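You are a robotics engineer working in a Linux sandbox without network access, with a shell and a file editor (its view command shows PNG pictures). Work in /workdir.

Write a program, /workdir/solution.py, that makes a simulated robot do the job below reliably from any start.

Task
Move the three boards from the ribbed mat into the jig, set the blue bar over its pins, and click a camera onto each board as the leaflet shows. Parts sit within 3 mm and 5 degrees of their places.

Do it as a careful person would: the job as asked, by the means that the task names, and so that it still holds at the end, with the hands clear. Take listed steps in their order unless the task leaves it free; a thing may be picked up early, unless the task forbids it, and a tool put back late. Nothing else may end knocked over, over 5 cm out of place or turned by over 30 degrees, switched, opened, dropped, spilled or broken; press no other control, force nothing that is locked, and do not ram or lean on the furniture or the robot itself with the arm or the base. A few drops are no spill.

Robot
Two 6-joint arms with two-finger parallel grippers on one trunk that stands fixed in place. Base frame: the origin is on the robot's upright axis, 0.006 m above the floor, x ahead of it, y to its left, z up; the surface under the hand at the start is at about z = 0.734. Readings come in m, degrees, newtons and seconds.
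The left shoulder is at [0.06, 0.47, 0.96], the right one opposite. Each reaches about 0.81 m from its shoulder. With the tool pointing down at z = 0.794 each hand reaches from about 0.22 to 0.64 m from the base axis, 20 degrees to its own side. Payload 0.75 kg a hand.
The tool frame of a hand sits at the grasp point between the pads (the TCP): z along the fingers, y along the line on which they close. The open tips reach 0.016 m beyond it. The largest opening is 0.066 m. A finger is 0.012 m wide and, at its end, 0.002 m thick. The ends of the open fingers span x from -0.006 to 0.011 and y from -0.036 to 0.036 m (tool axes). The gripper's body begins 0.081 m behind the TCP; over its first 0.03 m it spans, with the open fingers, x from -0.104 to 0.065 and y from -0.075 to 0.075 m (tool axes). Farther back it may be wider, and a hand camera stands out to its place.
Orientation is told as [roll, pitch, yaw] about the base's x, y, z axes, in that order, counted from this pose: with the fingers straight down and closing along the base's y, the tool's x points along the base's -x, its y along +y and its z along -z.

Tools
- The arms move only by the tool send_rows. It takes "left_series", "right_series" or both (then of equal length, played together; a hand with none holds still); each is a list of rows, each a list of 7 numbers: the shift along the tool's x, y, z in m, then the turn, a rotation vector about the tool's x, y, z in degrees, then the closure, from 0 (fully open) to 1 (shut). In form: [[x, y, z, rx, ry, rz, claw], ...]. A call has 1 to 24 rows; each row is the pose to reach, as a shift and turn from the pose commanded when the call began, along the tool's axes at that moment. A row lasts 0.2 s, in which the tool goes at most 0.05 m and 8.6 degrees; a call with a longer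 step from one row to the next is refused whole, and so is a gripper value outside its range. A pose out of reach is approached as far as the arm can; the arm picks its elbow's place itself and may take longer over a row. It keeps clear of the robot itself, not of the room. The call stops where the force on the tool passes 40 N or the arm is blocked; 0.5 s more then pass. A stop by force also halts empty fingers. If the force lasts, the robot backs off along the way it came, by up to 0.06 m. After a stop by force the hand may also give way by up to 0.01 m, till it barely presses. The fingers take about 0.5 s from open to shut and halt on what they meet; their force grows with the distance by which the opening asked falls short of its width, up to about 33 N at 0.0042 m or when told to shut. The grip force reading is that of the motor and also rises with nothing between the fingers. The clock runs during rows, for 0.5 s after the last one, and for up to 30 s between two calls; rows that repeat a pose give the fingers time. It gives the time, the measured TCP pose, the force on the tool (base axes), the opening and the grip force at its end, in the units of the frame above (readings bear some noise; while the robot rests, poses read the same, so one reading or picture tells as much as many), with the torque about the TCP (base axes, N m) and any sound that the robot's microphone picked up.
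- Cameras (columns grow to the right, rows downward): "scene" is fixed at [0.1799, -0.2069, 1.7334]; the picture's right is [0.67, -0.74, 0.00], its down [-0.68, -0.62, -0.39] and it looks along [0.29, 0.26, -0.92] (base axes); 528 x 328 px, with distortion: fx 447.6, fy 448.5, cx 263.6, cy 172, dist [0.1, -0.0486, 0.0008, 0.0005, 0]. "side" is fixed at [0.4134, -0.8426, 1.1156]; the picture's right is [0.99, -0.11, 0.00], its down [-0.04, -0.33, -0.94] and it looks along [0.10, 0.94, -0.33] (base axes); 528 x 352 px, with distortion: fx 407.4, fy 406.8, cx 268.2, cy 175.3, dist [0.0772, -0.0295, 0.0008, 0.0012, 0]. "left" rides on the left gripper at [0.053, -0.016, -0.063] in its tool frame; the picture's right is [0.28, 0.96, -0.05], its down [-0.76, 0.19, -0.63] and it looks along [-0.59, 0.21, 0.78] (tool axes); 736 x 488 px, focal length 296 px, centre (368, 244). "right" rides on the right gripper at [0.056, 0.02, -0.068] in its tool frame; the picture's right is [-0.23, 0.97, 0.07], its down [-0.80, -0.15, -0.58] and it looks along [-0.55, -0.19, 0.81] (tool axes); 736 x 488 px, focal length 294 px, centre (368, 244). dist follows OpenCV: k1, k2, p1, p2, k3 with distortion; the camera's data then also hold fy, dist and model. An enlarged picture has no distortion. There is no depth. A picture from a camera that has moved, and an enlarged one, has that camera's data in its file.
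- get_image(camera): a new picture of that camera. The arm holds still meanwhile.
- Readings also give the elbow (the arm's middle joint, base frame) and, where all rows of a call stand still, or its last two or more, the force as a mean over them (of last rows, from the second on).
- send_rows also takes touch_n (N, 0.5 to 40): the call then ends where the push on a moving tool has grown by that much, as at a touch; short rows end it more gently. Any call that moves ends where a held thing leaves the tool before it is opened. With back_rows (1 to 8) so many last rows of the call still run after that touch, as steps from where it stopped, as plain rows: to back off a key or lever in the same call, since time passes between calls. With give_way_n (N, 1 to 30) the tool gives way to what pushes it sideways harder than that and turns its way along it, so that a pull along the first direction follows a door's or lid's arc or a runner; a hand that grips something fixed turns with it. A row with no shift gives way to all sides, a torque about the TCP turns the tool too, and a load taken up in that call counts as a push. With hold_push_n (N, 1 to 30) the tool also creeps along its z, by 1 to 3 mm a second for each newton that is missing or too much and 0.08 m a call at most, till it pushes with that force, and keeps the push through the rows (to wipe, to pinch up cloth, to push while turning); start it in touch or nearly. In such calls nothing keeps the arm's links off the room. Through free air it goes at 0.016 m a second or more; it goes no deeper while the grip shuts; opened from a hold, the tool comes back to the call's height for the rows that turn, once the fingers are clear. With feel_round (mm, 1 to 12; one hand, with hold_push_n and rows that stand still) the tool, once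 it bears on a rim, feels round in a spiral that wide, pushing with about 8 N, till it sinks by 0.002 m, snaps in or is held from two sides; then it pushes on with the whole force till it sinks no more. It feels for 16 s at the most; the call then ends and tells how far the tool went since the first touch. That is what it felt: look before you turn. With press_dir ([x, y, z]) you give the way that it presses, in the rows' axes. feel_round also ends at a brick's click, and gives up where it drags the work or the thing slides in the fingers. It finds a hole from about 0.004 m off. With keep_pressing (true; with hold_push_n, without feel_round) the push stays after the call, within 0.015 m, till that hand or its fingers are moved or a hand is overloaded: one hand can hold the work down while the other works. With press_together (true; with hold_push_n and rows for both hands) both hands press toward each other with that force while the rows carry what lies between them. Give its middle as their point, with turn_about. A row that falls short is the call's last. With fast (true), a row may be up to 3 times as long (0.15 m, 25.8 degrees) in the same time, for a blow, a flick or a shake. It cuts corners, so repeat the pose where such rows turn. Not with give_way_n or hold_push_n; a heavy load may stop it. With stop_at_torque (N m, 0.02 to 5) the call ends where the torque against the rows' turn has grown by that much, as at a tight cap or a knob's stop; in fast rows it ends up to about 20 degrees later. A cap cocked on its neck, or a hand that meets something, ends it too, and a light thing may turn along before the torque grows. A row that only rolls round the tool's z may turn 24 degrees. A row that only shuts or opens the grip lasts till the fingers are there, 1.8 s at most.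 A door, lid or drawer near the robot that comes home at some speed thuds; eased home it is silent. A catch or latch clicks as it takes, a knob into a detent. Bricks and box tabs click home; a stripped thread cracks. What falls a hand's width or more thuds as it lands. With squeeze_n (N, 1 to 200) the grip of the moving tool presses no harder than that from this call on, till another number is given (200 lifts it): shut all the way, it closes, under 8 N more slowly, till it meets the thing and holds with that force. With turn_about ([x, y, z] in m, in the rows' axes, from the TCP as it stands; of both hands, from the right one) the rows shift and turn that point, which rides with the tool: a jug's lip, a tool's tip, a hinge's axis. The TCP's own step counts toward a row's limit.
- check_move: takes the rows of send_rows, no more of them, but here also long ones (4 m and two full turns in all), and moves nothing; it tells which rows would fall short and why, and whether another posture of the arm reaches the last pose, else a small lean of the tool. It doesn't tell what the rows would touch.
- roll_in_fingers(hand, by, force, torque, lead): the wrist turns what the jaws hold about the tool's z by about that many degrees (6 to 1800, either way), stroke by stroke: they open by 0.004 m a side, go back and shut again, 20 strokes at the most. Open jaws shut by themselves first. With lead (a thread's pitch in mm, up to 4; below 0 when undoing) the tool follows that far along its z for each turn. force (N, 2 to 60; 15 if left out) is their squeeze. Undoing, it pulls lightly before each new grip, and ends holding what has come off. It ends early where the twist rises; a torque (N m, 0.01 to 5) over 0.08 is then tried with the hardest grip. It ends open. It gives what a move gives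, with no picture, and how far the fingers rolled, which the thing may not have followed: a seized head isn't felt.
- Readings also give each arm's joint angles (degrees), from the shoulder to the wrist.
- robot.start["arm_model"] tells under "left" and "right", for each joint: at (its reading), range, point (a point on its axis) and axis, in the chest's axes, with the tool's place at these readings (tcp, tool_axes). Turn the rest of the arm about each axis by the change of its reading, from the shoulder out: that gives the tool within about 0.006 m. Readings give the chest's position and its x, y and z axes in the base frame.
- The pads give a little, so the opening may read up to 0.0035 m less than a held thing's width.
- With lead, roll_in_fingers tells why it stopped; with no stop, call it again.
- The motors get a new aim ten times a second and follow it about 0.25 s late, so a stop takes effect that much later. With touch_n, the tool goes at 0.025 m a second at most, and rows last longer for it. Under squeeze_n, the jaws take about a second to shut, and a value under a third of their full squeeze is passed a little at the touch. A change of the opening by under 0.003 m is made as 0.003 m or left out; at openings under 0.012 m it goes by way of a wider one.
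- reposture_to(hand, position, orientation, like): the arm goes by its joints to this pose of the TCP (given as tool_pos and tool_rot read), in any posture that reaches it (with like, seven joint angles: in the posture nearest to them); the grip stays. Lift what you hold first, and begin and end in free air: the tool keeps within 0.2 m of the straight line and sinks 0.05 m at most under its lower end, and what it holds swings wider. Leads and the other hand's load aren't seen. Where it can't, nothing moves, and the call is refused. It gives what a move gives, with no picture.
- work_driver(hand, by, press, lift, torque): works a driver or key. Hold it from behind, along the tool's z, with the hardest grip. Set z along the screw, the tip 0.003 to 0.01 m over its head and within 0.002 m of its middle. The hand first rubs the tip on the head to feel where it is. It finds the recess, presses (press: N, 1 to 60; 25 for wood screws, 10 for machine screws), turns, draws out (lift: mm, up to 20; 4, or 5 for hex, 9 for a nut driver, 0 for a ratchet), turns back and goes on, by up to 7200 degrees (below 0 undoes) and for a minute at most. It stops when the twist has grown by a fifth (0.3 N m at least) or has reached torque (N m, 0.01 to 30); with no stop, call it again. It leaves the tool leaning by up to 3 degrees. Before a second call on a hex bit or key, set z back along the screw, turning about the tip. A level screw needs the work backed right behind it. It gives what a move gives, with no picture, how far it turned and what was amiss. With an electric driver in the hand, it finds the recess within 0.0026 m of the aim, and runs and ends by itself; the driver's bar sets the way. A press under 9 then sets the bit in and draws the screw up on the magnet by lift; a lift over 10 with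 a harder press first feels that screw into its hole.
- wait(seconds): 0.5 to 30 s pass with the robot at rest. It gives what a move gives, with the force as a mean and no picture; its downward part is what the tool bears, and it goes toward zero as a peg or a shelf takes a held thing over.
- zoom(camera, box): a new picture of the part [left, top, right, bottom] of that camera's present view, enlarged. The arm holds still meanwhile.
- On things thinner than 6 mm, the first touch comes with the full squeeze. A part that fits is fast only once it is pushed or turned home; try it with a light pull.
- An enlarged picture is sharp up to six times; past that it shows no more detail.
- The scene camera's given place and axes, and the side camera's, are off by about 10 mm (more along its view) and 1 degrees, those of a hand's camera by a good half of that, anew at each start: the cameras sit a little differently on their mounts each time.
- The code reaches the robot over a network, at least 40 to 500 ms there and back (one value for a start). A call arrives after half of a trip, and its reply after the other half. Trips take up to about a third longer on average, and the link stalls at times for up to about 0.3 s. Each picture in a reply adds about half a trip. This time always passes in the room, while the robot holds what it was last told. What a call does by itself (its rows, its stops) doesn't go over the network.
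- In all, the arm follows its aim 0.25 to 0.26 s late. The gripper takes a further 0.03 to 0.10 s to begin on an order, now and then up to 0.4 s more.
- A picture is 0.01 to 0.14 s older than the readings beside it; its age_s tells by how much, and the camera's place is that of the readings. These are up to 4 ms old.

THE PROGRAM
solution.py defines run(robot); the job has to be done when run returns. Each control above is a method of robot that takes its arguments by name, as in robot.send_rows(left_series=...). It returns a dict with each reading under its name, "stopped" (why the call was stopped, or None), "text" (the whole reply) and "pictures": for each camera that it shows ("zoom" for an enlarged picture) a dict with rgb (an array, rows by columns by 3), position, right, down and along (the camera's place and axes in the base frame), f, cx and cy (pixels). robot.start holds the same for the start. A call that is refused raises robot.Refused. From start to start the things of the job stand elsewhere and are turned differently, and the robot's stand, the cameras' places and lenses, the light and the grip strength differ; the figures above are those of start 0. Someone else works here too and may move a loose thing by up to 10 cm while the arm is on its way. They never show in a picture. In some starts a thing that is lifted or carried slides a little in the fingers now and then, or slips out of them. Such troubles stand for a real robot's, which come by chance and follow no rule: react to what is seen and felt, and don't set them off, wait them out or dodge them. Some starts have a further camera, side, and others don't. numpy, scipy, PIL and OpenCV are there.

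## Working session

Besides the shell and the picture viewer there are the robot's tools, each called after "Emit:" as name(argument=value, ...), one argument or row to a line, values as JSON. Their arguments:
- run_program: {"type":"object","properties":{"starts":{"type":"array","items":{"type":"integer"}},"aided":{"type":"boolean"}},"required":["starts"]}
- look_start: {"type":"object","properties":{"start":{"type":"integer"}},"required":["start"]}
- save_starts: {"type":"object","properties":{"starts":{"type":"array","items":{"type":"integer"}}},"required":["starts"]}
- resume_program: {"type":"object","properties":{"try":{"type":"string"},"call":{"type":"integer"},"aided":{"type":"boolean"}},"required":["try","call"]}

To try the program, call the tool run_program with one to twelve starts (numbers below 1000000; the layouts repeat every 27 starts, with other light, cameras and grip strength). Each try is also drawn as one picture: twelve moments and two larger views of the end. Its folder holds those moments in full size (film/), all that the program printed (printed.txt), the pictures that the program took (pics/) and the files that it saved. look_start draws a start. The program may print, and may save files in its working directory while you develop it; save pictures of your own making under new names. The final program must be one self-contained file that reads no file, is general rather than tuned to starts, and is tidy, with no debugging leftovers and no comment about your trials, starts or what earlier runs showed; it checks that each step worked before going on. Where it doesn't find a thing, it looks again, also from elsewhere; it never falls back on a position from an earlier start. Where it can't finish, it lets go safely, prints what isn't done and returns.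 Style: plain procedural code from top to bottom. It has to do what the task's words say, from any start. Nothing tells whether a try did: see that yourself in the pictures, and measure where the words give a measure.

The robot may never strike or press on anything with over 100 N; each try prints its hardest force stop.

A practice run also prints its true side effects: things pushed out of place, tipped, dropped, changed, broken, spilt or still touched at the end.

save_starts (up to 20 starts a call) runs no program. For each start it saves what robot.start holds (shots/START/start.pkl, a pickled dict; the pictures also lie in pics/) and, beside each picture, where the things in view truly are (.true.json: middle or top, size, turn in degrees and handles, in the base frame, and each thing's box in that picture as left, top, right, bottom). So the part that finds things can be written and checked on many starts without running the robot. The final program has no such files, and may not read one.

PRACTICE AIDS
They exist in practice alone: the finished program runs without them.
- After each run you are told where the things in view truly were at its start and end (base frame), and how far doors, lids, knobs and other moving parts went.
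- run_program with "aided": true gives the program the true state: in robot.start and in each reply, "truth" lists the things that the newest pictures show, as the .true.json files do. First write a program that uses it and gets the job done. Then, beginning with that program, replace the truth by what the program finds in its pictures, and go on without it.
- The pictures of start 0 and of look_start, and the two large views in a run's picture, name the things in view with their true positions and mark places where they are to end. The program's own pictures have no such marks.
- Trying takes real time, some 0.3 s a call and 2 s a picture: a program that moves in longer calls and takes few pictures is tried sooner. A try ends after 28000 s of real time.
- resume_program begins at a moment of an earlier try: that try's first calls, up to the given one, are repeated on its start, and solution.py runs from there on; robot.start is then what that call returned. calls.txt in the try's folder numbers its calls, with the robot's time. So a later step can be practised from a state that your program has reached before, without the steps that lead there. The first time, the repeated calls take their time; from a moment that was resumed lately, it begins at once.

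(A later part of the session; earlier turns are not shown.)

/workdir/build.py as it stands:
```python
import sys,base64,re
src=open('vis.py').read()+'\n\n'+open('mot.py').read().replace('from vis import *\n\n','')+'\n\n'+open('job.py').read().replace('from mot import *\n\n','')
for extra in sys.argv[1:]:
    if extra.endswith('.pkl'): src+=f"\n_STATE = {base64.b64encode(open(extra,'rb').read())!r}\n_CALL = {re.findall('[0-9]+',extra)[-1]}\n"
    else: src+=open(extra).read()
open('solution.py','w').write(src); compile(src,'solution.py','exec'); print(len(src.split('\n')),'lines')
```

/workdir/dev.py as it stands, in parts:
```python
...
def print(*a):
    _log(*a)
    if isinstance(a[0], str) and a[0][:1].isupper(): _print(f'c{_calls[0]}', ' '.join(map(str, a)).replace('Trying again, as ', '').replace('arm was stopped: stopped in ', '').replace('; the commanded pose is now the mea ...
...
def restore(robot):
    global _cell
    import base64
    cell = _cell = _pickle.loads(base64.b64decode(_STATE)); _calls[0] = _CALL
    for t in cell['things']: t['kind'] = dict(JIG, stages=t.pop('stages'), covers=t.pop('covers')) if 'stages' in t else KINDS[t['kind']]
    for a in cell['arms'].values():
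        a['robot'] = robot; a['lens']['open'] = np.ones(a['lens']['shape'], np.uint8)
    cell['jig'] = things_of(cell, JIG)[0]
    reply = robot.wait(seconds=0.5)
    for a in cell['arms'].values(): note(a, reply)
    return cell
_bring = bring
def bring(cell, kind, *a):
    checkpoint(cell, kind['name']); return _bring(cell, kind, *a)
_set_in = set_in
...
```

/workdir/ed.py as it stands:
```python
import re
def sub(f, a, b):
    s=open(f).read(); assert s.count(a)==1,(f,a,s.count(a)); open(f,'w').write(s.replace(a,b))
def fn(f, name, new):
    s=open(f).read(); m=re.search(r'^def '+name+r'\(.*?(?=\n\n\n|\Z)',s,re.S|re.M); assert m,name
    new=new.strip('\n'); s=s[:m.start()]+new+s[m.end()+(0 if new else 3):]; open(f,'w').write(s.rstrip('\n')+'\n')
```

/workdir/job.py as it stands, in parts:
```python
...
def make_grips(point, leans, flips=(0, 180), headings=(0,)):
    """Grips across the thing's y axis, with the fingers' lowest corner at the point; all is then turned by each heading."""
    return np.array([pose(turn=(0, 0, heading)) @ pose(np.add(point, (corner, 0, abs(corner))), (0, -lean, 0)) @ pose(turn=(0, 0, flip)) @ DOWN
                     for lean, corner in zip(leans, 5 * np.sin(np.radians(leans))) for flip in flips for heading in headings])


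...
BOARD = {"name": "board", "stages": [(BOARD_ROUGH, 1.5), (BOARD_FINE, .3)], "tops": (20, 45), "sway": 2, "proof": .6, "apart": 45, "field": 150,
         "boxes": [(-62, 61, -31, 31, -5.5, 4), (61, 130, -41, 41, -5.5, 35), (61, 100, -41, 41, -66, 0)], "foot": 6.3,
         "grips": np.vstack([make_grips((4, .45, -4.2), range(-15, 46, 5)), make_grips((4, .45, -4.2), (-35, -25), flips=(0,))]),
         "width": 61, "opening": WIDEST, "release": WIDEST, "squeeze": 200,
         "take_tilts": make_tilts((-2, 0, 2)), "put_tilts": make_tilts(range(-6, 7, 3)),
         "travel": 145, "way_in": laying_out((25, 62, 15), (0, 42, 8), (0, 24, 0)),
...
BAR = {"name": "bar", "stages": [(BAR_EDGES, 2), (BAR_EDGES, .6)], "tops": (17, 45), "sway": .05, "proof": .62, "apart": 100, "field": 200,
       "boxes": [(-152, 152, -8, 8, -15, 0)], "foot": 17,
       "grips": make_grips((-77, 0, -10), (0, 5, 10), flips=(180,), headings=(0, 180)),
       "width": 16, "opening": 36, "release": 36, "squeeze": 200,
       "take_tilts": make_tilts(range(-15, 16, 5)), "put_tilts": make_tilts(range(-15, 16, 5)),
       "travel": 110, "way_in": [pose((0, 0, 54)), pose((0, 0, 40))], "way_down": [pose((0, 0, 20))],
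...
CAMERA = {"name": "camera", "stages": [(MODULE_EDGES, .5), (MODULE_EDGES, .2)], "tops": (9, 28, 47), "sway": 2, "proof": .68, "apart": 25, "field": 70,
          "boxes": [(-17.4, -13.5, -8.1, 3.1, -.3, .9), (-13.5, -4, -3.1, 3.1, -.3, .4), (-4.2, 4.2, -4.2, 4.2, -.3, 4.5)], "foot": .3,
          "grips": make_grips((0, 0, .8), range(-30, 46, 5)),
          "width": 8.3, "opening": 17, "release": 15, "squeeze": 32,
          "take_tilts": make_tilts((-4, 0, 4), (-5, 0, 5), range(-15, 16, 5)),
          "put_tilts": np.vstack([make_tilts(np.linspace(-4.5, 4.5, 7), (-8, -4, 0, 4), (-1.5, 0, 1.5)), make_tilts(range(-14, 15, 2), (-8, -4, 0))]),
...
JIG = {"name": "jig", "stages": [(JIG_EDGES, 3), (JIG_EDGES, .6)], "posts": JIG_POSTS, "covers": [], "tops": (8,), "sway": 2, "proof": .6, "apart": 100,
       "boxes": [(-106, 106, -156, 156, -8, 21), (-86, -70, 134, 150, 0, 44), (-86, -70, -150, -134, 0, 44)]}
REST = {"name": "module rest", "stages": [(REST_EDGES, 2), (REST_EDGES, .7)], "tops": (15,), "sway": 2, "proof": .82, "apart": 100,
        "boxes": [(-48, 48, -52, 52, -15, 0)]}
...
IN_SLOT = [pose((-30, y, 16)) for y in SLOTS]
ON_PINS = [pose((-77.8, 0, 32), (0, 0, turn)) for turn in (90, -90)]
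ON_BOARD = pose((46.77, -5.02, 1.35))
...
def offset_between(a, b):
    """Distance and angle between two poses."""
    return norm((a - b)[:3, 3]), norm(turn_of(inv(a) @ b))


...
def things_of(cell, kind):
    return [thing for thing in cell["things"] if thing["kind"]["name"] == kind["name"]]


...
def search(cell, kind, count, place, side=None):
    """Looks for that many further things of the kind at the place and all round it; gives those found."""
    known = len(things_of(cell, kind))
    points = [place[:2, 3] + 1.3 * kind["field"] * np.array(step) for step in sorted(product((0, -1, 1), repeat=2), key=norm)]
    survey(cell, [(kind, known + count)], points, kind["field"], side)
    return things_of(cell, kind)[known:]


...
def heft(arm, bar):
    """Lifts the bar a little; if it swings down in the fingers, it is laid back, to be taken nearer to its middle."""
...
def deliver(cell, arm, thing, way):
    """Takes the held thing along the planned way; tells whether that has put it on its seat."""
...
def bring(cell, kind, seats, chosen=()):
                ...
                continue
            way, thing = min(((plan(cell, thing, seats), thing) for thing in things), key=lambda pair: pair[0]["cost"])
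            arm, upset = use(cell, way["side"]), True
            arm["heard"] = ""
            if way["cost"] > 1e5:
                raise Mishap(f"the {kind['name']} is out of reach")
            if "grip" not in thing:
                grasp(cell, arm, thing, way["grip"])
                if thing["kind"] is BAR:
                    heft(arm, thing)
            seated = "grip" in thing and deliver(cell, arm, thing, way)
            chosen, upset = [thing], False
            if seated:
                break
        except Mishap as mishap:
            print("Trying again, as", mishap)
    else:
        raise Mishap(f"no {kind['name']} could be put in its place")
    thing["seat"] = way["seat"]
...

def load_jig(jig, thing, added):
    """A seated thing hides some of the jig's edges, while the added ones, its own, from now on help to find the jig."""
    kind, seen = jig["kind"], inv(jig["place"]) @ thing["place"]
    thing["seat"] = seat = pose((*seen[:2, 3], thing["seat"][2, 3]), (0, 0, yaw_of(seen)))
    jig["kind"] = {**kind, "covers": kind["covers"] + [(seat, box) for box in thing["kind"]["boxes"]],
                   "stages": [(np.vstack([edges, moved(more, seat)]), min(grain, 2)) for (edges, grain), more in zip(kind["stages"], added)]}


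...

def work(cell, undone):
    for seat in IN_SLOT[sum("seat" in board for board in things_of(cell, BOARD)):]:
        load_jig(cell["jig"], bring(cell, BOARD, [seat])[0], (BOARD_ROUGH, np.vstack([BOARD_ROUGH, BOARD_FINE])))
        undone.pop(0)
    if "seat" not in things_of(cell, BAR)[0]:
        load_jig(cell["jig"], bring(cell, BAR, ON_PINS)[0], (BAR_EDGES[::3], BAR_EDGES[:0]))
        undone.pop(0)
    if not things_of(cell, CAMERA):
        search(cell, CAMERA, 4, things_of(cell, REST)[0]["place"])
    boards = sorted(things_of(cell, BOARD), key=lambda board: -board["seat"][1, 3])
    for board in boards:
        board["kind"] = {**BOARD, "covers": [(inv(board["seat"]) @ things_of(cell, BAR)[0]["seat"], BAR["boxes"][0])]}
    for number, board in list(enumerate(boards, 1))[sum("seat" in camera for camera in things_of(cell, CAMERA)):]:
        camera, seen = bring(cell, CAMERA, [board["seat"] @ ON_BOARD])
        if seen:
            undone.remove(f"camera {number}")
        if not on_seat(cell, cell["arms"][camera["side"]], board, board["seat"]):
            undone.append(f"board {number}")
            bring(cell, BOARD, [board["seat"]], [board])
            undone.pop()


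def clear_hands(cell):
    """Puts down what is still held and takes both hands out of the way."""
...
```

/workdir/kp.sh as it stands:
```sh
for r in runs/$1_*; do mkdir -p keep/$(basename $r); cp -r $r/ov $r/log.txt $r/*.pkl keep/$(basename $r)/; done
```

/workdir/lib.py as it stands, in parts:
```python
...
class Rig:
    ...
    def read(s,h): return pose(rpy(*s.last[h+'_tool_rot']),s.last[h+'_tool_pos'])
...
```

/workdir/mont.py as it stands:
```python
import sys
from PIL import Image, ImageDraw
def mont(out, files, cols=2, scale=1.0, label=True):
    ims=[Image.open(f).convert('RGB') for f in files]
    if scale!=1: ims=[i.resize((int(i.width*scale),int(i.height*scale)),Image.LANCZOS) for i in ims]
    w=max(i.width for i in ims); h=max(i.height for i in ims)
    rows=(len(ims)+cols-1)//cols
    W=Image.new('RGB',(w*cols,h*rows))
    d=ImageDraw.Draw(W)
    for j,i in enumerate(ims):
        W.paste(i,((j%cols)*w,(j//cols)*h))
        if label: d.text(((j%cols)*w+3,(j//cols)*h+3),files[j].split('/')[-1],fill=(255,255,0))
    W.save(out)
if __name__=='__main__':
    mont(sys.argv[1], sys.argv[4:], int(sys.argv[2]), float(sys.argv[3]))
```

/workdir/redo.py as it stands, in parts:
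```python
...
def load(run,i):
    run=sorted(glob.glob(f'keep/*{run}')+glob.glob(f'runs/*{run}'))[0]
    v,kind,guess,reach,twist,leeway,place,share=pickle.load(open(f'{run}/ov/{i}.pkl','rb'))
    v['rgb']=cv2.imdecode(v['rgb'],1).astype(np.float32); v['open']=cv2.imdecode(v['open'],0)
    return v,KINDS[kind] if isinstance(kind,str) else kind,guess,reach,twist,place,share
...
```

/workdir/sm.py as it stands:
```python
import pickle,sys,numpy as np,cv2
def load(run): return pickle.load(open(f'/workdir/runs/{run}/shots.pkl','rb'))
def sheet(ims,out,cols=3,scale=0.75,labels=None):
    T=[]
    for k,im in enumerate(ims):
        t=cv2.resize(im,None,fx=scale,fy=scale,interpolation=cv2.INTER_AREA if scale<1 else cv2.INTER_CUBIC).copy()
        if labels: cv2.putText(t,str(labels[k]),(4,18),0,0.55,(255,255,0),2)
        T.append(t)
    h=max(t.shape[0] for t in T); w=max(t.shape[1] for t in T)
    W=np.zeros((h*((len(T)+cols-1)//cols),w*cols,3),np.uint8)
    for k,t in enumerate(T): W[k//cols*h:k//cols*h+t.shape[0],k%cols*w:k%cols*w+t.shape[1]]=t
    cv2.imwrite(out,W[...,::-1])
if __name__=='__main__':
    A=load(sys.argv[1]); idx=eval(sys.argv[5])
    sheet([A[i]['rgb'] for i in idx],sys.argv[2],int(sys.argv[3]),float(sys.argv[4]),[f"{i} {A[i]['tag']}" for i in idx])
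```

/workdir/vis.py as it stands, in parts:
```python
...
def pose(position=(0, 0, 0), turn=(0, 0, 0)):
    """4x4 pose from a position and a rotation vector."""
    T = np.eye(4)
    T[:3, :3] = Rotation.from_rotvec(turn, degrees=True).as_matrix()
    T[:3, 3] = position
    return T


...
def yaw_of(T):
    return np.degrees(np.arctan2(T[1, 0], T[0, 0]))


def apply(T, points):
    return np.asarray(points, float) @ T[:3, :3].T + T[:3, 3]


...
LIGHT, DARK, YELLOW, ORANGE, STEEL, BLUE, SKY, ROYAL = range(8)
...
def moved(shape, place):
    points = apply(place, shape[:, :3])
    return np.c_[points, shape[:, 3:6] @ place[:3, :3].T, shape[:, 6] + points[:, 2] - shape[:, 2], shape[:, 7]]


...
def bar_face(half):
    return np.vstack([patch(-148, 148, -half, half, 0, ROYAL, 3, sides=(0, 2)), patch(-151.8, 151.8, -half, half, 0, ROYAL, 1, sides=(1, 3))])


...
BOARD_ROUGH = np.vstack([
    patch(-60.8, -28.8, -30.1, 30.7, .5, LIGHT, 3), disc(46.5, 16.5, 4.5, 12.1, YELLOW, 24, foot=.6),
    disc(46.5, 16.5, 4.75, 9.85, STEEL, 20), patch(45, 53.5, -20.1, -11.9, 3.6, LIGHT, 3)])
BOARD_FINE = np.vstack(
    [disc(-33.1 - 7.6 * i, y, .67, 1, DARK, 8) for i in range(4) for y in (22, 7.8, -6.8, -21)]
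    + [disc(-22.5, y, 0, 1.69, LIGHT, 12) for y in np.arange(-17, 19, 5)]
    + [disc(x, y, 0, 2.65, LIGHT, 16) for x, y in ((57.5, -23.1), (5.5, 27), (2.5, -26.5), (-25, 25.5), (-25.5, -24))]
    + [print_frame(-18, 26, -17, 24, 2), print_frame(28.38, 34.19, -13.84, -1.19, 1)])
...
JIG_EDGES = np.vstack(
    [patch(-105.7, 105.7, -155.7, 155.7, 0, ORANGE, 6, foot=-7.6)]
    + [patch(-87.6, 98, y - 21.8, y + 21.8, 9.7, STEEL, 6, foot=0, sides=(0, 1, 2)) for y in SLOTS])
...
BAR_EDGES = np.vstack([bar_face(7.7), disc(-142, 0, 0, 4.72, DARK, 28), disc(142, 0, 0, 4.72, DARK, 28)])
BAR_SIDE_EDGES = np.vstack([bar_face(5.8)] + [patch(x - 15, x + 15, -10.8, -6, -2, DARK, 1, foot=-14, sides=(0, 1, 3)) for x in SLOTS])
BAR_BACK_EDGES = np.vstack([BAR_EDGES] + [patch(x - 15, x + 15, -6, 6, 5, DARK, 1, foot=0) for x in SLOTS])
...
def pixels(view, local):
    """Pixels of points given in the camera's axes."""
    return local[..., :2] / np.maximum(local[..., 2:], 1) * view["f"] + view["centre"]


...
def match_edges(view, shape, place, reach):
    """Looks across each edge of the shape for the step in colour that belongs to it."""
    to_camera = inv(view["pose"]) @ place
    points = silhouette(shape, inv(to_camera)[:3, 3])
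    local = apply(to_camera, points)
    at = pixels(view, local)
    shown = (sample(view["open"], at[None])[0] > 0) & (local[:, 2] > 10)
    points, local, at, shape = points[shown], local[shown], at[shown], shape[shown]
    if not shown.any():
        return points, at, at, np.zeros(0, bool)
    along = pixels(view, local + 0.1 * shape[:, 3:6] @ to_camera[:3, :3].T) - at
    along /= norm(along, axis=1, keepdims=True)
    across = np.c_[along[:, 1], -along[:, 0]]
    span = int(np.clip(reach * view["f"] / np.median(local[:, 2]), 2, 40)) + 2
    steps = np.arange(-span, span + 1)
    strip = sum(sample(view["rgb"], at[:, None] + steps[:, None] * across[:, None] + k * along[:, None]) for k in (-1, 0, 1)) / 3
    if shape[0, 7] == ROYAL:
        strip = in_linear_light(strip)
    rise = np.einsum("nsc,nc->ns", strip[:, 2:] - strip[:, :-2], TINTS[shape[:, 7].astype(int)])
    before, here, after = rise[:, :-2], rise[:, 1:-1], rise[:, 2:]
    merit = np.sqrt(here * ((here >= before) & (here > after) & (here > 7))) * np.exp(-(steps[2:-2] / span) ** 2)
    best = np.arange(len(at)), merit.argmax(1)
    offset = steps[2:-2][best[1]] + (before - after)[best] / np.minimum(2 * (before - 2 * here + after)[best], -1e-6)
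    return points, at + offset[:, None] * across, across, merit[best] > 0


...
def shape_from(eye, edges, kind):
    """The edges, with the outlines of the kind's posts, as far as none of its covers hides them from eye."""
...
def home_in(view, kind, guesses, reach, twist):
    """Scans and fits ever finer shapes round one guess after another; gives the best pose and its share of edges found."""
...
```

```bash
cd /workdir && python - <<'E'
from ed import *
sub('vis.py','    if shape[0, 7] == ROYAL:\n','    if np.mean(shape[:, 7] == ROYAL) > 0.25:\n')
sub('vis.py','bar_face(5.8)','bar_face(5.7)')
E
python mont.py v/a.png 2 1 runs/062_start11/ov/{134,148}.jpg; sed -n '/^BOARD_ROUGH/,/^BAR_EDGES/p' vis.py
```

```text
BOARD_ROUGH = np.vstack([
    patch(-60.8, -28.8, -30.1, 30.7, .5, LIGHT, 3), disc(46.5, 16.5, 4.5, 12.1, YELLOW, 24, foot=.6),
    disc(46.5, 16.5, 4.75, 9.85, STEEL, 20), patch(45, 53.5, -20.1, -11.9, 3.6, LIGHT, 3)])
BOARD_FINE = np.vstack(
    [disc(-33.1 - 7.6 * i, y, .67, 1, DARK, 8) for i in range(4) for y in (22, 7.8, -6.8, -21)]
    + [disc(-22.5, y, 0, 1.69, LIGHT, 12) for y in np.arange(-17, 19, 5)]
    + [disc(x, y, 0, 2.65, LIGHT, 16) for x, y in ((57.5, -23.1), (5.5, 27), (2.5, -26.5), (-25, 25.5), (-25.5, -24))]
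    + [print_frame(-18, 26, -17, 24, 2), print_frame(28.38, 34.19, -13.84, -1.19, 1)])
MODULE_EDGES = np.vstack([
    disc(0, 0, 4.44, 3.27, DARK, 36, foot=4), disc(0, 0, 4.44, 1.33, BLUE, 12),
    patch(-15.86, -14.91, -7.4, 2.37, .79, LIGHT, .45), patch(-13.3, -5, -3.02, 3.02, .26, ORANGE, .6, sides=(0, 2)),
    line((-7.53, 2.3, .37), (-7.53, -2.3, .37), BLUE, .6), line((-13.5, -2.8, .79), (-13.5, 2.8, .79), STEEL, .6, foot=.26)])
SLOTS = (92, 0, -92)
JIG_EDGES = np.vstack(
    [patch(-105.7, 105.7, -155.7, 155.7, 0, ORANGE, 6, foot=-7.6)]
    + [patch(-87.6, 98, y - 21.8, y + 21.8, 9.7, STEEL, 6, foot=0, sides=(0, 1, 2)) for y in SLOTS])
JIG_POSTS = [np.array(corners) * (1, side, 1) + (0, slot, 0) for slot in SLOTS for side in (1, -1) for corners in (
    *([(x, y, z) for x in ends for y, z in chamfered(30.9, 33.5, 36.6)] for ends in ((-67.8, -58.7), (2.1, 14.2))),
    [(x, y, z) for x, z in chamfered(24.7, 27.6, 29.8) for y in (27.9, 35)],
    [(x, y, z) for x, z in chamfered(-91.2, -94.3, -97.3) for y in (16, 25.1)])]
BAR_EDGES = np.vstack([bar_face(7.7), disc(-142, 0, 0, 4.72, DARK, 28), disc(142, 0, 0, 4.72, DARK, 28)])
```

View /workdir/v/a.png

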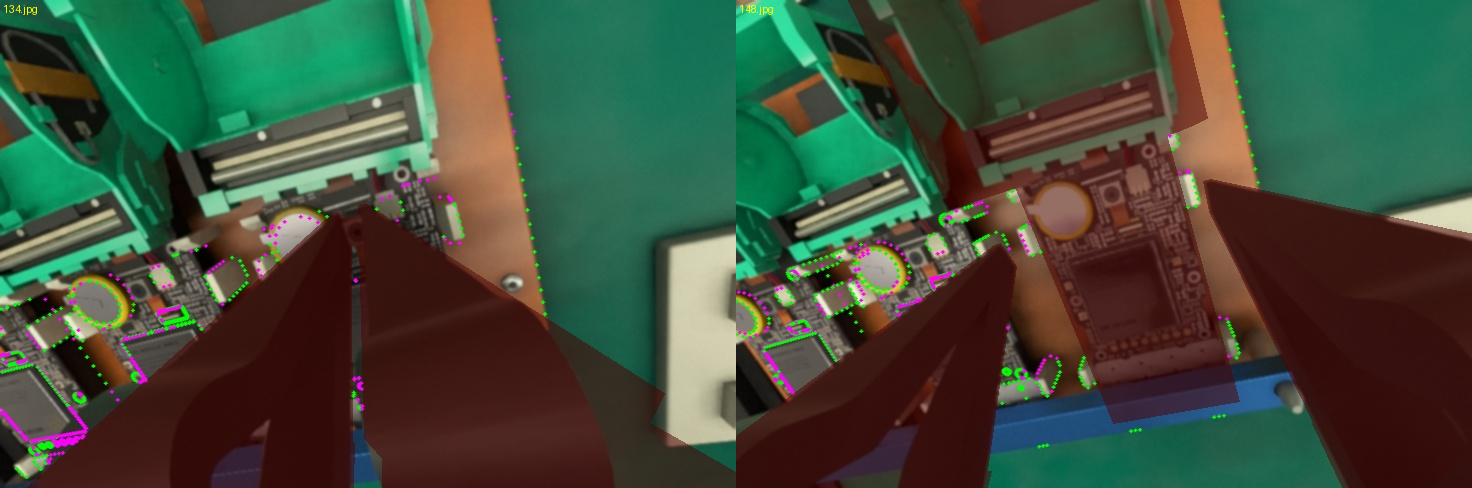

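```bash
cd /workdir && cat > t.py <<'E'
from redo import *
import vis,re,collections
R=collections.defaultdict(list)
for d in sorted(glob.glob('keep/058*')+glob.glob('keep/052*')+glob.glob('keep/062*'))[int(sys.argv[1])::2]:
    phase=''
    for l in open(d+'/log.txt'):
        if l.startswith('== state') and l.split()[3] in('board','bar','camera'):
            phase=l.split()[3]; c=pickle.load(open(f'{d}/state{l.split()[2]}.pkl','rb'))
        m=re.search(r'#(\d+) c\d+ jig (hover|press_home) r',l)
        if not m or phase!='camera': continue
        boards=sorted([t for t in c['things'] if t['kind']=='board' and 'seat' in t],key=lambda t:-t['seat'][1,3]); n=sum('seat' in t for t in c['things'] if t['kind']=='camera')
        if len(boards)<3: continue
        v,kind,guess,reach,twist,place,share=load(d[5:],int(m[1])); seat=boards[n]['seat']@ON_BOARD
        e,grain=kind['stages'][-1]; eye=apply(inv(place),v['pose'][:3,3])
        local=shape_from(eye,moved(np.vstack([BOARD_ROUGH,BOARD_FINE]),boards[n]['seat']),{'covers':kind['covers']})
        a=np.vstack([JIG_EDGES,moved(BOARD_FINE,boards[n]['seat'])]+[moved(BOARD_ROUGH,b['seat']) for b in boards])
        b=np.vstack([a]+[moved(BOARD_FINE[::4],b['seat']) for b in boards if b is not boards[n]])
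        row=[]
        for edges in (e,a,b):
            p,q=home_in(v,dict(kind,stages=[kind['stages'][0],(edges,grain)]),guess,reach,twist)
            pts,edge,across,found=match_edges(v,local,p,.6); at=pixels(v,apply(inv(v['pose'])@p,pts)); good=found&(abs(((at-edge)*across).sum(1))<1)
            o=inv(place@seat)@p@seat; row+=[q,good.mean(),norm(o[:2,3]),abs(o[2,3])]
        R[n].append(row+[len(pts)])
        if row[1]<.35: print(d[5:],m[1],n,np.round(row,2).tolist(),len(pts))
np.set_printoptions(precision=2,linewidth=200)
for k,r in sorted(R.items()): r=np.array(r); print(k,len(r),'mean',r.mean(0),'\n  min',r.min(0)[[0,1,4,5,8,9,12]],'max',r.max(0)[[6,7,10,11]])
E
(python t.py 0 > /tmp/r0.txt 2>&1 &  python t.py 1 > /tmp/r1.txt 2>&1; wait); cat /tmp/r0.txt /tmp/r1.txt | tr -s ' '
```

```text
052_start51 206 0 [0.6, 0.35, 0.13, 0.1, 0.58, 0.35, 0.13, 0.08, 0.59, 0.34, 0.07, 0.03] 122
058_start17 159 1 [0.59, 0.34, 0.0, 0.0, 0.6, 0.54, 0.2, 0.06, 0.59, 0.53, 0.21, 0.07] 159
058_start17 163 1 [0.58, 0.25, 0.0, 0.0, 0.62, 0.54, 0.39, 0.13, 0.59, 0.52, 0.36, 0.11] 157
058_start17 165 1 [0.56, 0.18, 0.0, 0.0, 0.54, 0.62, 0.96, 0.27, 0.54, 0.59, 0.87, 0.24] 148
058_start17 167 1 [0.55, 0.17, 0.0, 0.0, 0.56, 0.54, 0.89, 0.26, 0.54, 0.56, 0.9, 0.31] 167
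058_start40 128 0 [0.65, 0.28, 0.0, 0.0, 0.64, 0.3, 0.05, 0.01, 0.65, 0.3, 0.06, 0.01] 50
062_start11 134 2 [0.4, 0.3, 0.03, 0.01, 0.59, 0.55, 1.08, 0.22, 0.49, 0.47, 1.02, 0.22] 49
062_start11 143 2 [0.43, 0.27, 0.01, 0.0, 0.58, 0.53, 1.48, 0.4, 0.47, 0.49, 1.45, 0.27] 55
0 15 mean [ 0.67 0.69 0.02 0.01 0.68 0.69 0.04 0.04 0.67 0.69 0.03 0.02 132.2 ] 
 min [ 0.6 0.28 0.58 0.3 0.59 0.3 48. ] max [0.13 0.18 0.08 0.05]
1 18 mean [ 0.61 0.56 0. 0. 0.65 0.69 0.22 0.12 0.63 0.67 0.18 0.09 130.72] 
 min [ 0.48 0.17 0.54 0.54 0.53 0.47 62. ] max [0.96 0.54 0.9 0.31]
2 14 mean [ 0.57 0.65 0. 0. 0.67 0.72 0.31 0.2 0.61 0.69 0.26 0.11 119.36] 
 min [ 0.4 0.27 0.57 0.48 0.47 0.46 49. ] max [1.48 0.61 1.45 0.32]
052_start42 273 2 [0.52, 0.21, 0.01, 0.0, 0.52, 0.19, 0.12, 0.14, 0.53, 0.22, 0.09, 0.04] 140
058_start16 170 1 [0.59, 0.31, 0.0, 0.0, 0.56, 0.72, 0.36, 0.27, 0.55, 0.35, 0.05, 0.03] 137
058_start16 172 1 [0.53, 0.19, 0.0, 0.0, 0.54, 0.64, 0.55, 0.38, 0.51, 0.24, 0.07, 0.05] 139
058_start16 174 1 [0.58, 0.26, 0.0, 0.0, 0.55, 0.63, 0.33, 0.23, 0.56, 0.27, 0.07, 0.03] 135
058_start9 193 2 [0.57, 0.29, 0.0, 0.0, 0.58, 0.68, 1.45, 0.02, 0.57, 0.68, 1.41, 0.06] 150
0 20 mean [ 0.7 0.78 0. 0. 0.71 0.79 0.05 0.12 0.7 0.78 0.03 0.06 164.4 ] 
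 min [ 0.6 0.61 0.62 0.63 0.63 0.61 55. ] max [0.23 0.36 0.14 0.28]
1 29 mean [ 0.62 0.69 0.03 0.06 0.67 0.78 0.2 0.19 0.65 0.73 0.12 0.09 152.14] 
 min [ 0.53 0.19 0.54 0.49 0.51 0.24 119. ] max [0.82 1.25 0.77 0.66]
2 31 mean [ 0.6 0.68 0. 0.01 0.68 0.75 0.65 0.41 0.64 0.74 0.38 0.2 154.13] 
 min [ 0.48 0.21 0.52 0.19 0.53 0.22 113. ] max [1.79 1.36 1.41 0.8 ]
```

```bash
cd /workdir && python - <<'E'
from ed import *
fn('job.py','load_jig','''def settled(jig, thing):
    """The thing, with the very place where it was seen to lie as its seat."""
    seen = inv(jig["place"]) @ thing["place"]
    thing["seat"] = pose((*seen[:2, 3], thing["seat"][2, 3]), (0, 0, yaw_of(seen)))
    return thing


def loaded_jig(boards, bars, detailed):
    """The jig with its seated things, which hide some of its edges and add their own; fine ones only of the detailed boards."""
    edges = [JIG_EDGES] + [moved(BOARD_ROUGH, board["seat"]) for board in boards]
    return {**JIG, "covers": [(thing["seat"], box) for thing in boards + bars for box in thing["kind"]["boxes"]],
            "stages": [(np.vstack(edges + [moved(BAR_EDGES[::3], bar["seat"]) for bar in bars]), 2),
                       (np.vstack(edges + [moved(BOARD_FINE, board["seat"]) for board in detailed]), .6)]}
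''')
fn('job.py','work','''def work(cell, undone):
    jig, boards = cell["jig"], []
    for number, seat in enumerate(IN_SLOT, 1):
        boards.append(settled(jig, bring(cell, BOARD, [seat])[0]))
        jig["kind"] = loaded_jig(boards, [], boards)
        undone.remove(f"board {number}")
    bar = settled(jig, bring(cell, BAR, ON_PINS)[0])
    undone.remove("the bar")
    search(cell, CAMERA, 4, things_of(cell, REST)[0]["place"])
    for number, board in enumerate(boards, 1):
        jig["kind"] = loaded_jig(boards, [bar], [board])
        board["kind"] = {**BOARD, "covers": [(inv(board["seat"]) @ bar["seat"], BAR["boxes"][0])]}
        camera, seen = bring(cell, CAMERA, [board["seat"] @ ON_BOARD])
        if seen:
            undone.remove(f"camera {number}")
        if not on_seat(cell, cell["arms"][camera["side"]], board, board["seat"]):
            undone.append(f"board {number}")
            bring(cell, BOARD, [board["seat"]], [board])
            undone.pop()
''')
sub('dev.py','''def bring(cell, kind, *a):
    checkpoint''','''_settled = settled
def settled(jig, t): return t if t.get('old') else _settled(jig, t)
_search = search
def search(cell, kind, count, *a): return [] if count == 4 and things_of(cell, kind) else _search(cell, kind, count, *a)
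def bring(cell, kind, *a):
    done = [t for t in things_of(cell, kind) if t.get('old') and offset_between(t['seat'], a[0][0])[0] < 10]
    if done and len(a) == 1: return done[0], True
    held = [t for t in things_of(cell, kind) if 'grip' in t]
    if held: a = a[0], held
    checkpoint''')
sub('dev.py',"    cell['jig'] = things_of(cell, JIG)[0]\n","    cell['jig'] = things_of(cell, JIG)[0]\n    for t in cell['things']: t['old'] = 'seat' in t\n")
open('dev.py','a').write('''_on_seat = on_seat
def on_seat(cell, arm, thing, seat):
    if _sys._getframe(1).f_locals.get('camera', {}).get('old') and thing['kind']['name'] == 'board': return True
    return _on_seat(cell, arm, thing, seat)
''')
E
cat > x.py <<'E'
def _run(robot):
    cell = restore(robot); undone = ["board 1", "board 2", "board 3", "the bar", "camera 1", "camera 2", "camera 3"]
    work(cell, undone); clear_hands(cell); print("Left", undone)
E
grep "== state" keep/058_start19/log.txt | tail -4; python build.py dev.py keep/058_start19/state236.pkl x.py
```

```text
== state 200 set_in cpu 27
== state 236 bar cpu 33
== state 252 set_in cpu 34
== state 301 set_in cpu 44
1504 lines
```

Emit:
resume_program(
  try="058_start19",
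  call=236,
)

```text
start 19: the program ran to its end; ended at 1020 s after 231 calls; force stops 0; side effects: none; picture: runs/063_start19/film.png
truly, at the start (base frame, m): terminal board middle [0.577, 0.315, 0.75], turned 63.0 degrees; terminal board middle [0.566, 0.224, 0.75], turned 82.0 degrees; terminal board middle [0.567, 0.12, 0.75], turned -86.0 degrees; hold-down bar middle [0.298, -0.053, 0.739], turned 36.0 degrees; scanner camera module middle [0.551, -0.269, 0.748], turned -108.0 degrees; scanner camera module middle [0.537, -0.314, 0.748], turned -78.0 degrees; scanner camera module middle [0.603, -0.282, 0.748], turned -102.0 degrees; scanner camera module middle [0.592, -0.328, 0.748], turned 76.0 degrees; second receipt printer middle [0.471, 0.238, 0.755], turned to -12.9 degrees (shut 0.0, open 40.0); first receipt printer middle [0.492, 0.36, 0.755], turned to -12.9 degrees (shut 0.0, open 40.0); ribbed foam mat middle [0.598, 0.221, 0.738], turned -97.0 degrees; third receipt printer middle [0.661, 0.126, 0.763], turned to -0.0 degrees (shut 0.0, open 40.0); module rest middle [0.573, -0.297, 0.738], turned -103.0 degrees
truly, at the end (base frame, m): terminal board middle [0.518, -0.081, 0.754], turned -96.0 degrees; terminal board middle [0.509, -0.172, 0.754], turned -96.0 degrees; terminal board middle [0.528, 0.012, 0.754], turned -96.0 degrees; hold-down bar middle [0.471, -0.076, 0.764], turned -96.0 degrees; scanner camera module middle [0.548, -0.183, 0.758], turned -96.0 degrees; scanner camera module middle [0.557, -0.092, 0.758], turned -96.0 degrees; scanner camera module middle [0.592, -0.328, 0.748], turned 76.0 degrees; module rest middle [0.573, -0.297, 0.738], turned -103.0 degrees
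truly, parts that move: second receipt printer turns from 0 (shut) to 40 (open) degrees: -12.9 at the start, -85 to 0.6 on the way, -0 at the end; first receipt printer turns from 0 (shut) to 40 (open) degrees: -12.9 at the start, -85 to 0 on the way, -0 at the end; third receipt printer turns from 0 (shut) to 40 (open) degrees: -0 at the start, -85 to 0.1 on the way, -0 at the end
c467 Left []
real 434 cpu 121
```

```bash
cd /workdir && sh kp.sh 063; cat > brief.sh <<'E'
cat keep/$1/log.txt | tr -s ' ' | grep -E "^Trying|^== |^check|^press_home|^tilt|snap|^Giving" | sed 's/ cpu.*//; s/== state/@/; s/gripforce/g/; s/corner.*//; s/ None//; s/press_home/ph/' | tr '\n' ';' | sed 's/;@/\n@/g'; echo
E
sh brief.sh 063_start19; grep -E "bar (check_hold|grasp)|^plan bar" keep/063_start19/log.txt | tr -s ' ' | head -12
```

```text
@ 237 bar
@ 253 set_in;tilt [0. 0. 0.] g 32.0 ;ph bar [ 0.7 -1.2 10.2] [-0.1 -1.9 0.2];ph bar [ 0.9 -1.1 -1.6] [-0.2 -1.1 0.1];check bar [ 1.5 -0.5 -3.2] [-0. -1.2 0. ]
@ 298 camera
@ 337 click_on;tilt [-1.5 0. -1.5] g 32.1 ; !! 357 ['heard: snap'];ph camera [-0.2 0. 0.9] [-1.1 -0. -1.4];check camera [0.1 0.4 1.3] [ 0. -0.2 0.4];check board [-0.3 0.4 -0.1] [-0.1 -0. 0.2]
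@ 372 camera
@ 388 click_on;tilt [ 0. 0. -0.] g 32.4 ; !! 405 ['heard: snap'];ph camera [0.2 0. 0. ] [-0.1 0.5 0.2];check camera [0. 0.1 0.3] [-0.6 0. 0.1];check board [-0.4 -0.9 0. ] [-0.2 0.2 0.2]
@ 420 camera
@ 434 click_on;tilt [ 0. 0. -0.] g 32.1 ;ph camera [0.6 0.6 1.6] [ 0.1 -0.9 0.3]; !! 454 ['heard: snap'];check camera [ 0.3 -0.3 0.8] [ 0. -0.1 -0.2];check board [0.3 0.5 0.2] [-0.1 -0.2 -0.1];
plan bar [322.8 -60.7 771. ] cost 1.8 right lean 0 normal 
 #5 c249 bar grasp r3 q1.00 d[-0. 0.2 0.2] [-0. 0.1 -0. ]
 #6 c251 bar check_hold r(5, 1.2) q0.99 d[1.4 0. 0.5] [ 0. 0.3 -0.1]
 #7 c253 bar check_hold r(5, 1.2) q0.96 d[ 0.5 0.1 -0. ] [-0. 0. -0.2]
 #8 c257 bar check_hold r(5, 1.2) q0.92 d[ 6.5 0.2 -38.1] [ 0. -26.7 -0.6]
 #9 c258 bar check_hold r(5, 1.2) q0.82 d[ 4.5 0. -0.7] [-0. -0.9 -0.4]
 #11 c262 bar check_hold r(5, 1.2) q0.89 d[-1.8 -0.1 -0.7] [-0. -0.8 -0.2]
 #13 c265 bar check_hold r(5, 1.2) q0.95 d[-1.9 -0.3 -0.7] [-0. -1. 0.1]
 #15 c268 bar check_hold r(5, 1.2) q0.95 d[-0.2 -0.4 -0.7] [-0. -0.4 0.1]
 #17 c271 bar check_hold r(5, 1.2) q0.93 d[ 0.1 -0.4 -0.4] [-0. -0.1 0.1]
 #19 c277 bar check_hold r(5, 1.2) q0.90 d[-0.3 -0.5 0.5] [0. 0.5 0.1]
 #21 c283 bar check_hold r(5, 1.2) q0.80 d[ 0.1 -0.8 0.5] [-0. 0.4 0.3]
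```

```bash
cd /workdir && cp x.py x_work.py; cat > x.py <<'E'
def _run(robot):
    cell = restore(robot); BAR['grips'] = make_grips((-77, 0, -10), (10,), flips=(180,), headings=(0, 180))
    bring(cell, BAR, ON_PINS)
E
python build.py dev.py keep/058_start19/state236.pkl x.py
```

```text
1504 lines
```

Emit:
resume_program(
  try="058_start19",
  call=236,
)

```text
start 19: the program ran to its end; ended at 694 s after 85 calls; force stops 0; side effects: none; picture: runs/064_start19/film.png
truly, at the start (base frame, m): terminal board middle [0.577, 0.315, 0.75], turned 63.0 degrees; terminal board middle [0.566, 0.224, 0.75], turned 82.0 degrees; terminal board middle [0.567, 0.12, 0.75], turned -86.0 degrees; hold-down bar middle [0.298, -0.053, 0.739], turned 36.0 degrees; scanner camera module middle [0.551, -0.269, 0.748], turned -108.0 degrees; scanner camera module middle [0.537, -0.314, 0.748], turned -78.0 degrees; scanner camera module middle [0.603, -0.282, 0.748], turned -102.0 degrees; scanner camera module middle [0.592, -0.328, 0.748], turned 76.0 degrees; second receipt printer middle [0.471, 0.238, 0.755], turned to -12.9 degrees (shut 0.0, open 40.0); first receipt printer middle [0.492, 0.36, 0.755], turned to -12.9 degrees (shut 0.0, open 40.0); ribbed foam mat middle [0.598, 0.221, 0.738], turned -97.0 degrees; third receipt printer middle [0.661, 0.126, 0.763], turned to -0.0 degrees (shut 0.0, open 40.0); module rest middle [0.573, -0.297, 0.738], turned -103.0 degrees
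truly, at the end (base frame, m): terminal board middle [0.519, -0.08, 0.754], turned -96.0 degrees; terminal board middle [0.509, -0.172, 0.754], turned -96.0 degrees; terminal board middle [0.528, 0.011, 0.754], turned -96.0 degrees; hold-down bar middle [0.472, -0.075, 0.764], turned 84.0 degrees; second receipt printer middle [0.603, -0.181, 0.767], turned to -0.0 degrees (shut 0.0, open 40.0); first receipt printer middle [0.613, -0.091, 0.767], turned to -0.0 degrees (shut 0.0, open 40.0); module rest middle [0.573, -0.297, 0.738], turned -103.0 degrees; third receipt printer middle [0.622, 0.003, 0.767], turned to -0.0 degrees (shut 0.0, open 40.0); camera leaflet middle [0.786, -0.151, 0.863], turned -97.0 degrees; ribbed foam mat middle [0.598, 0.22, 0.738], turned -97.0 degrees
truly, parts that move: second receipt printer turns from 0 (shut) to 40 (open) degrees: -12.9 at the start, -12.9 to -0 on the way, -0 at the end; first receipt printer turns from 0 (shut) to 40 (open) degrees: -12.9 at the start, -12.9 to -0 on the way, -0 at the end; third receipt printer turns from 0 (shut) to 40 (open) degrees: -0 at the start, -0 to -0 on the way, -0 at the end
real 106 cpu 9
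```

```bash
cd /workdir && sh kp.sh 064; sh brief.sh 064_start19; grep -E "bar (check_hold|grasp)|^plan bar|^tilt" keep/064_start19/log.txt | tr -s ' ' | head -12; grep -h "^tilt" keep/063_start19/log.txt | head -1
```

```text
@ 237 bar
@ 287 set_in;tilt [0. 0. 0.] g 31.9 ;ph bar [-1.6 0.9 9. ] [ 0.6 1. -0. ];ph bar [-0.2 -0. -0.6] [0.7 0.7 0. ];check bar [-0.5 0.4 -1.9] [0. 1. 0.2];
plan bar [322.8 -60.7 771. ] cost 5.9 left lean -10 normal ('spot', [370.0, 75.0, 753.0], 90)
 #5 c250 bar grasp r3 q1.00 d[0.4 0.2 0.2] [-0. 0. 0.1]
 #6 c252 bar check_hold r(5, 1.2) q0.98 d[-0.2 0.2 0.4] [-0. 0.1 0. ]
 #7 c254 bar check_hold r(5, 1.2) q0.93 d[ 0.4 0.1 -0.3] [ 0. -0.3 0.1]
plan bar [372.9 75.8 750. ] cost 0.6 right lean 10 flip 
 #12 c283 bar grasp r3 q0.99 d[-0.2 0. 0.2] [ 0. 0. -0.]
 #13 c285 bar check_hold r(5, 1.2) q1.00 d[-1.1 0.3 0.2] [-0. -0.4 -0.1]
 #14 c287 bar check_hold r(5, 1.2) q1.00 d[0.3 0.1 0.2] [-0. -0.1 -0.2]
 #15 c290 bar check_hold r(5, 1.2) q1.00 d[-0.3 0.1 -0.2] [-0. 0. -0.2]
 #17 c294 bar check_hold r(5, 1.2) q1.00 d[-0. 0.1 -0. ] [-0. 0. -0.2]
 #19 c297 bar check_hold r(5, 1.2) q0.99 d[ 0.1 0.1 -0.1] [-0. 0.1 -0.2]
tilt [0. 0. 0.] gripforce 31.9 corner [-79.6 -0.4 -9.8]
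tilt [0. 0. 0.] gripforce 32.0 corner [78.6  0.2 -9.2]
```

```bash
cd /workdir && python - <<'E'
from ed import *
import re
s=open('job.py').read()
s=re.sub(r'def heft\(.*?\n\n\n','',s,flags=re.S)
s=s.replace('''                if thing["kind"] is BAR:
                    heft(arm, thing)
            seated = "grip" in thing and deliver(cell, arm, thing, way)''','''            seated = deliver(cell, arm, thing, way)''')
open('job.py','w').write(s)
E
grep -c heft job.py; python build.py dev.py
```

```text
0
1485 lines
```

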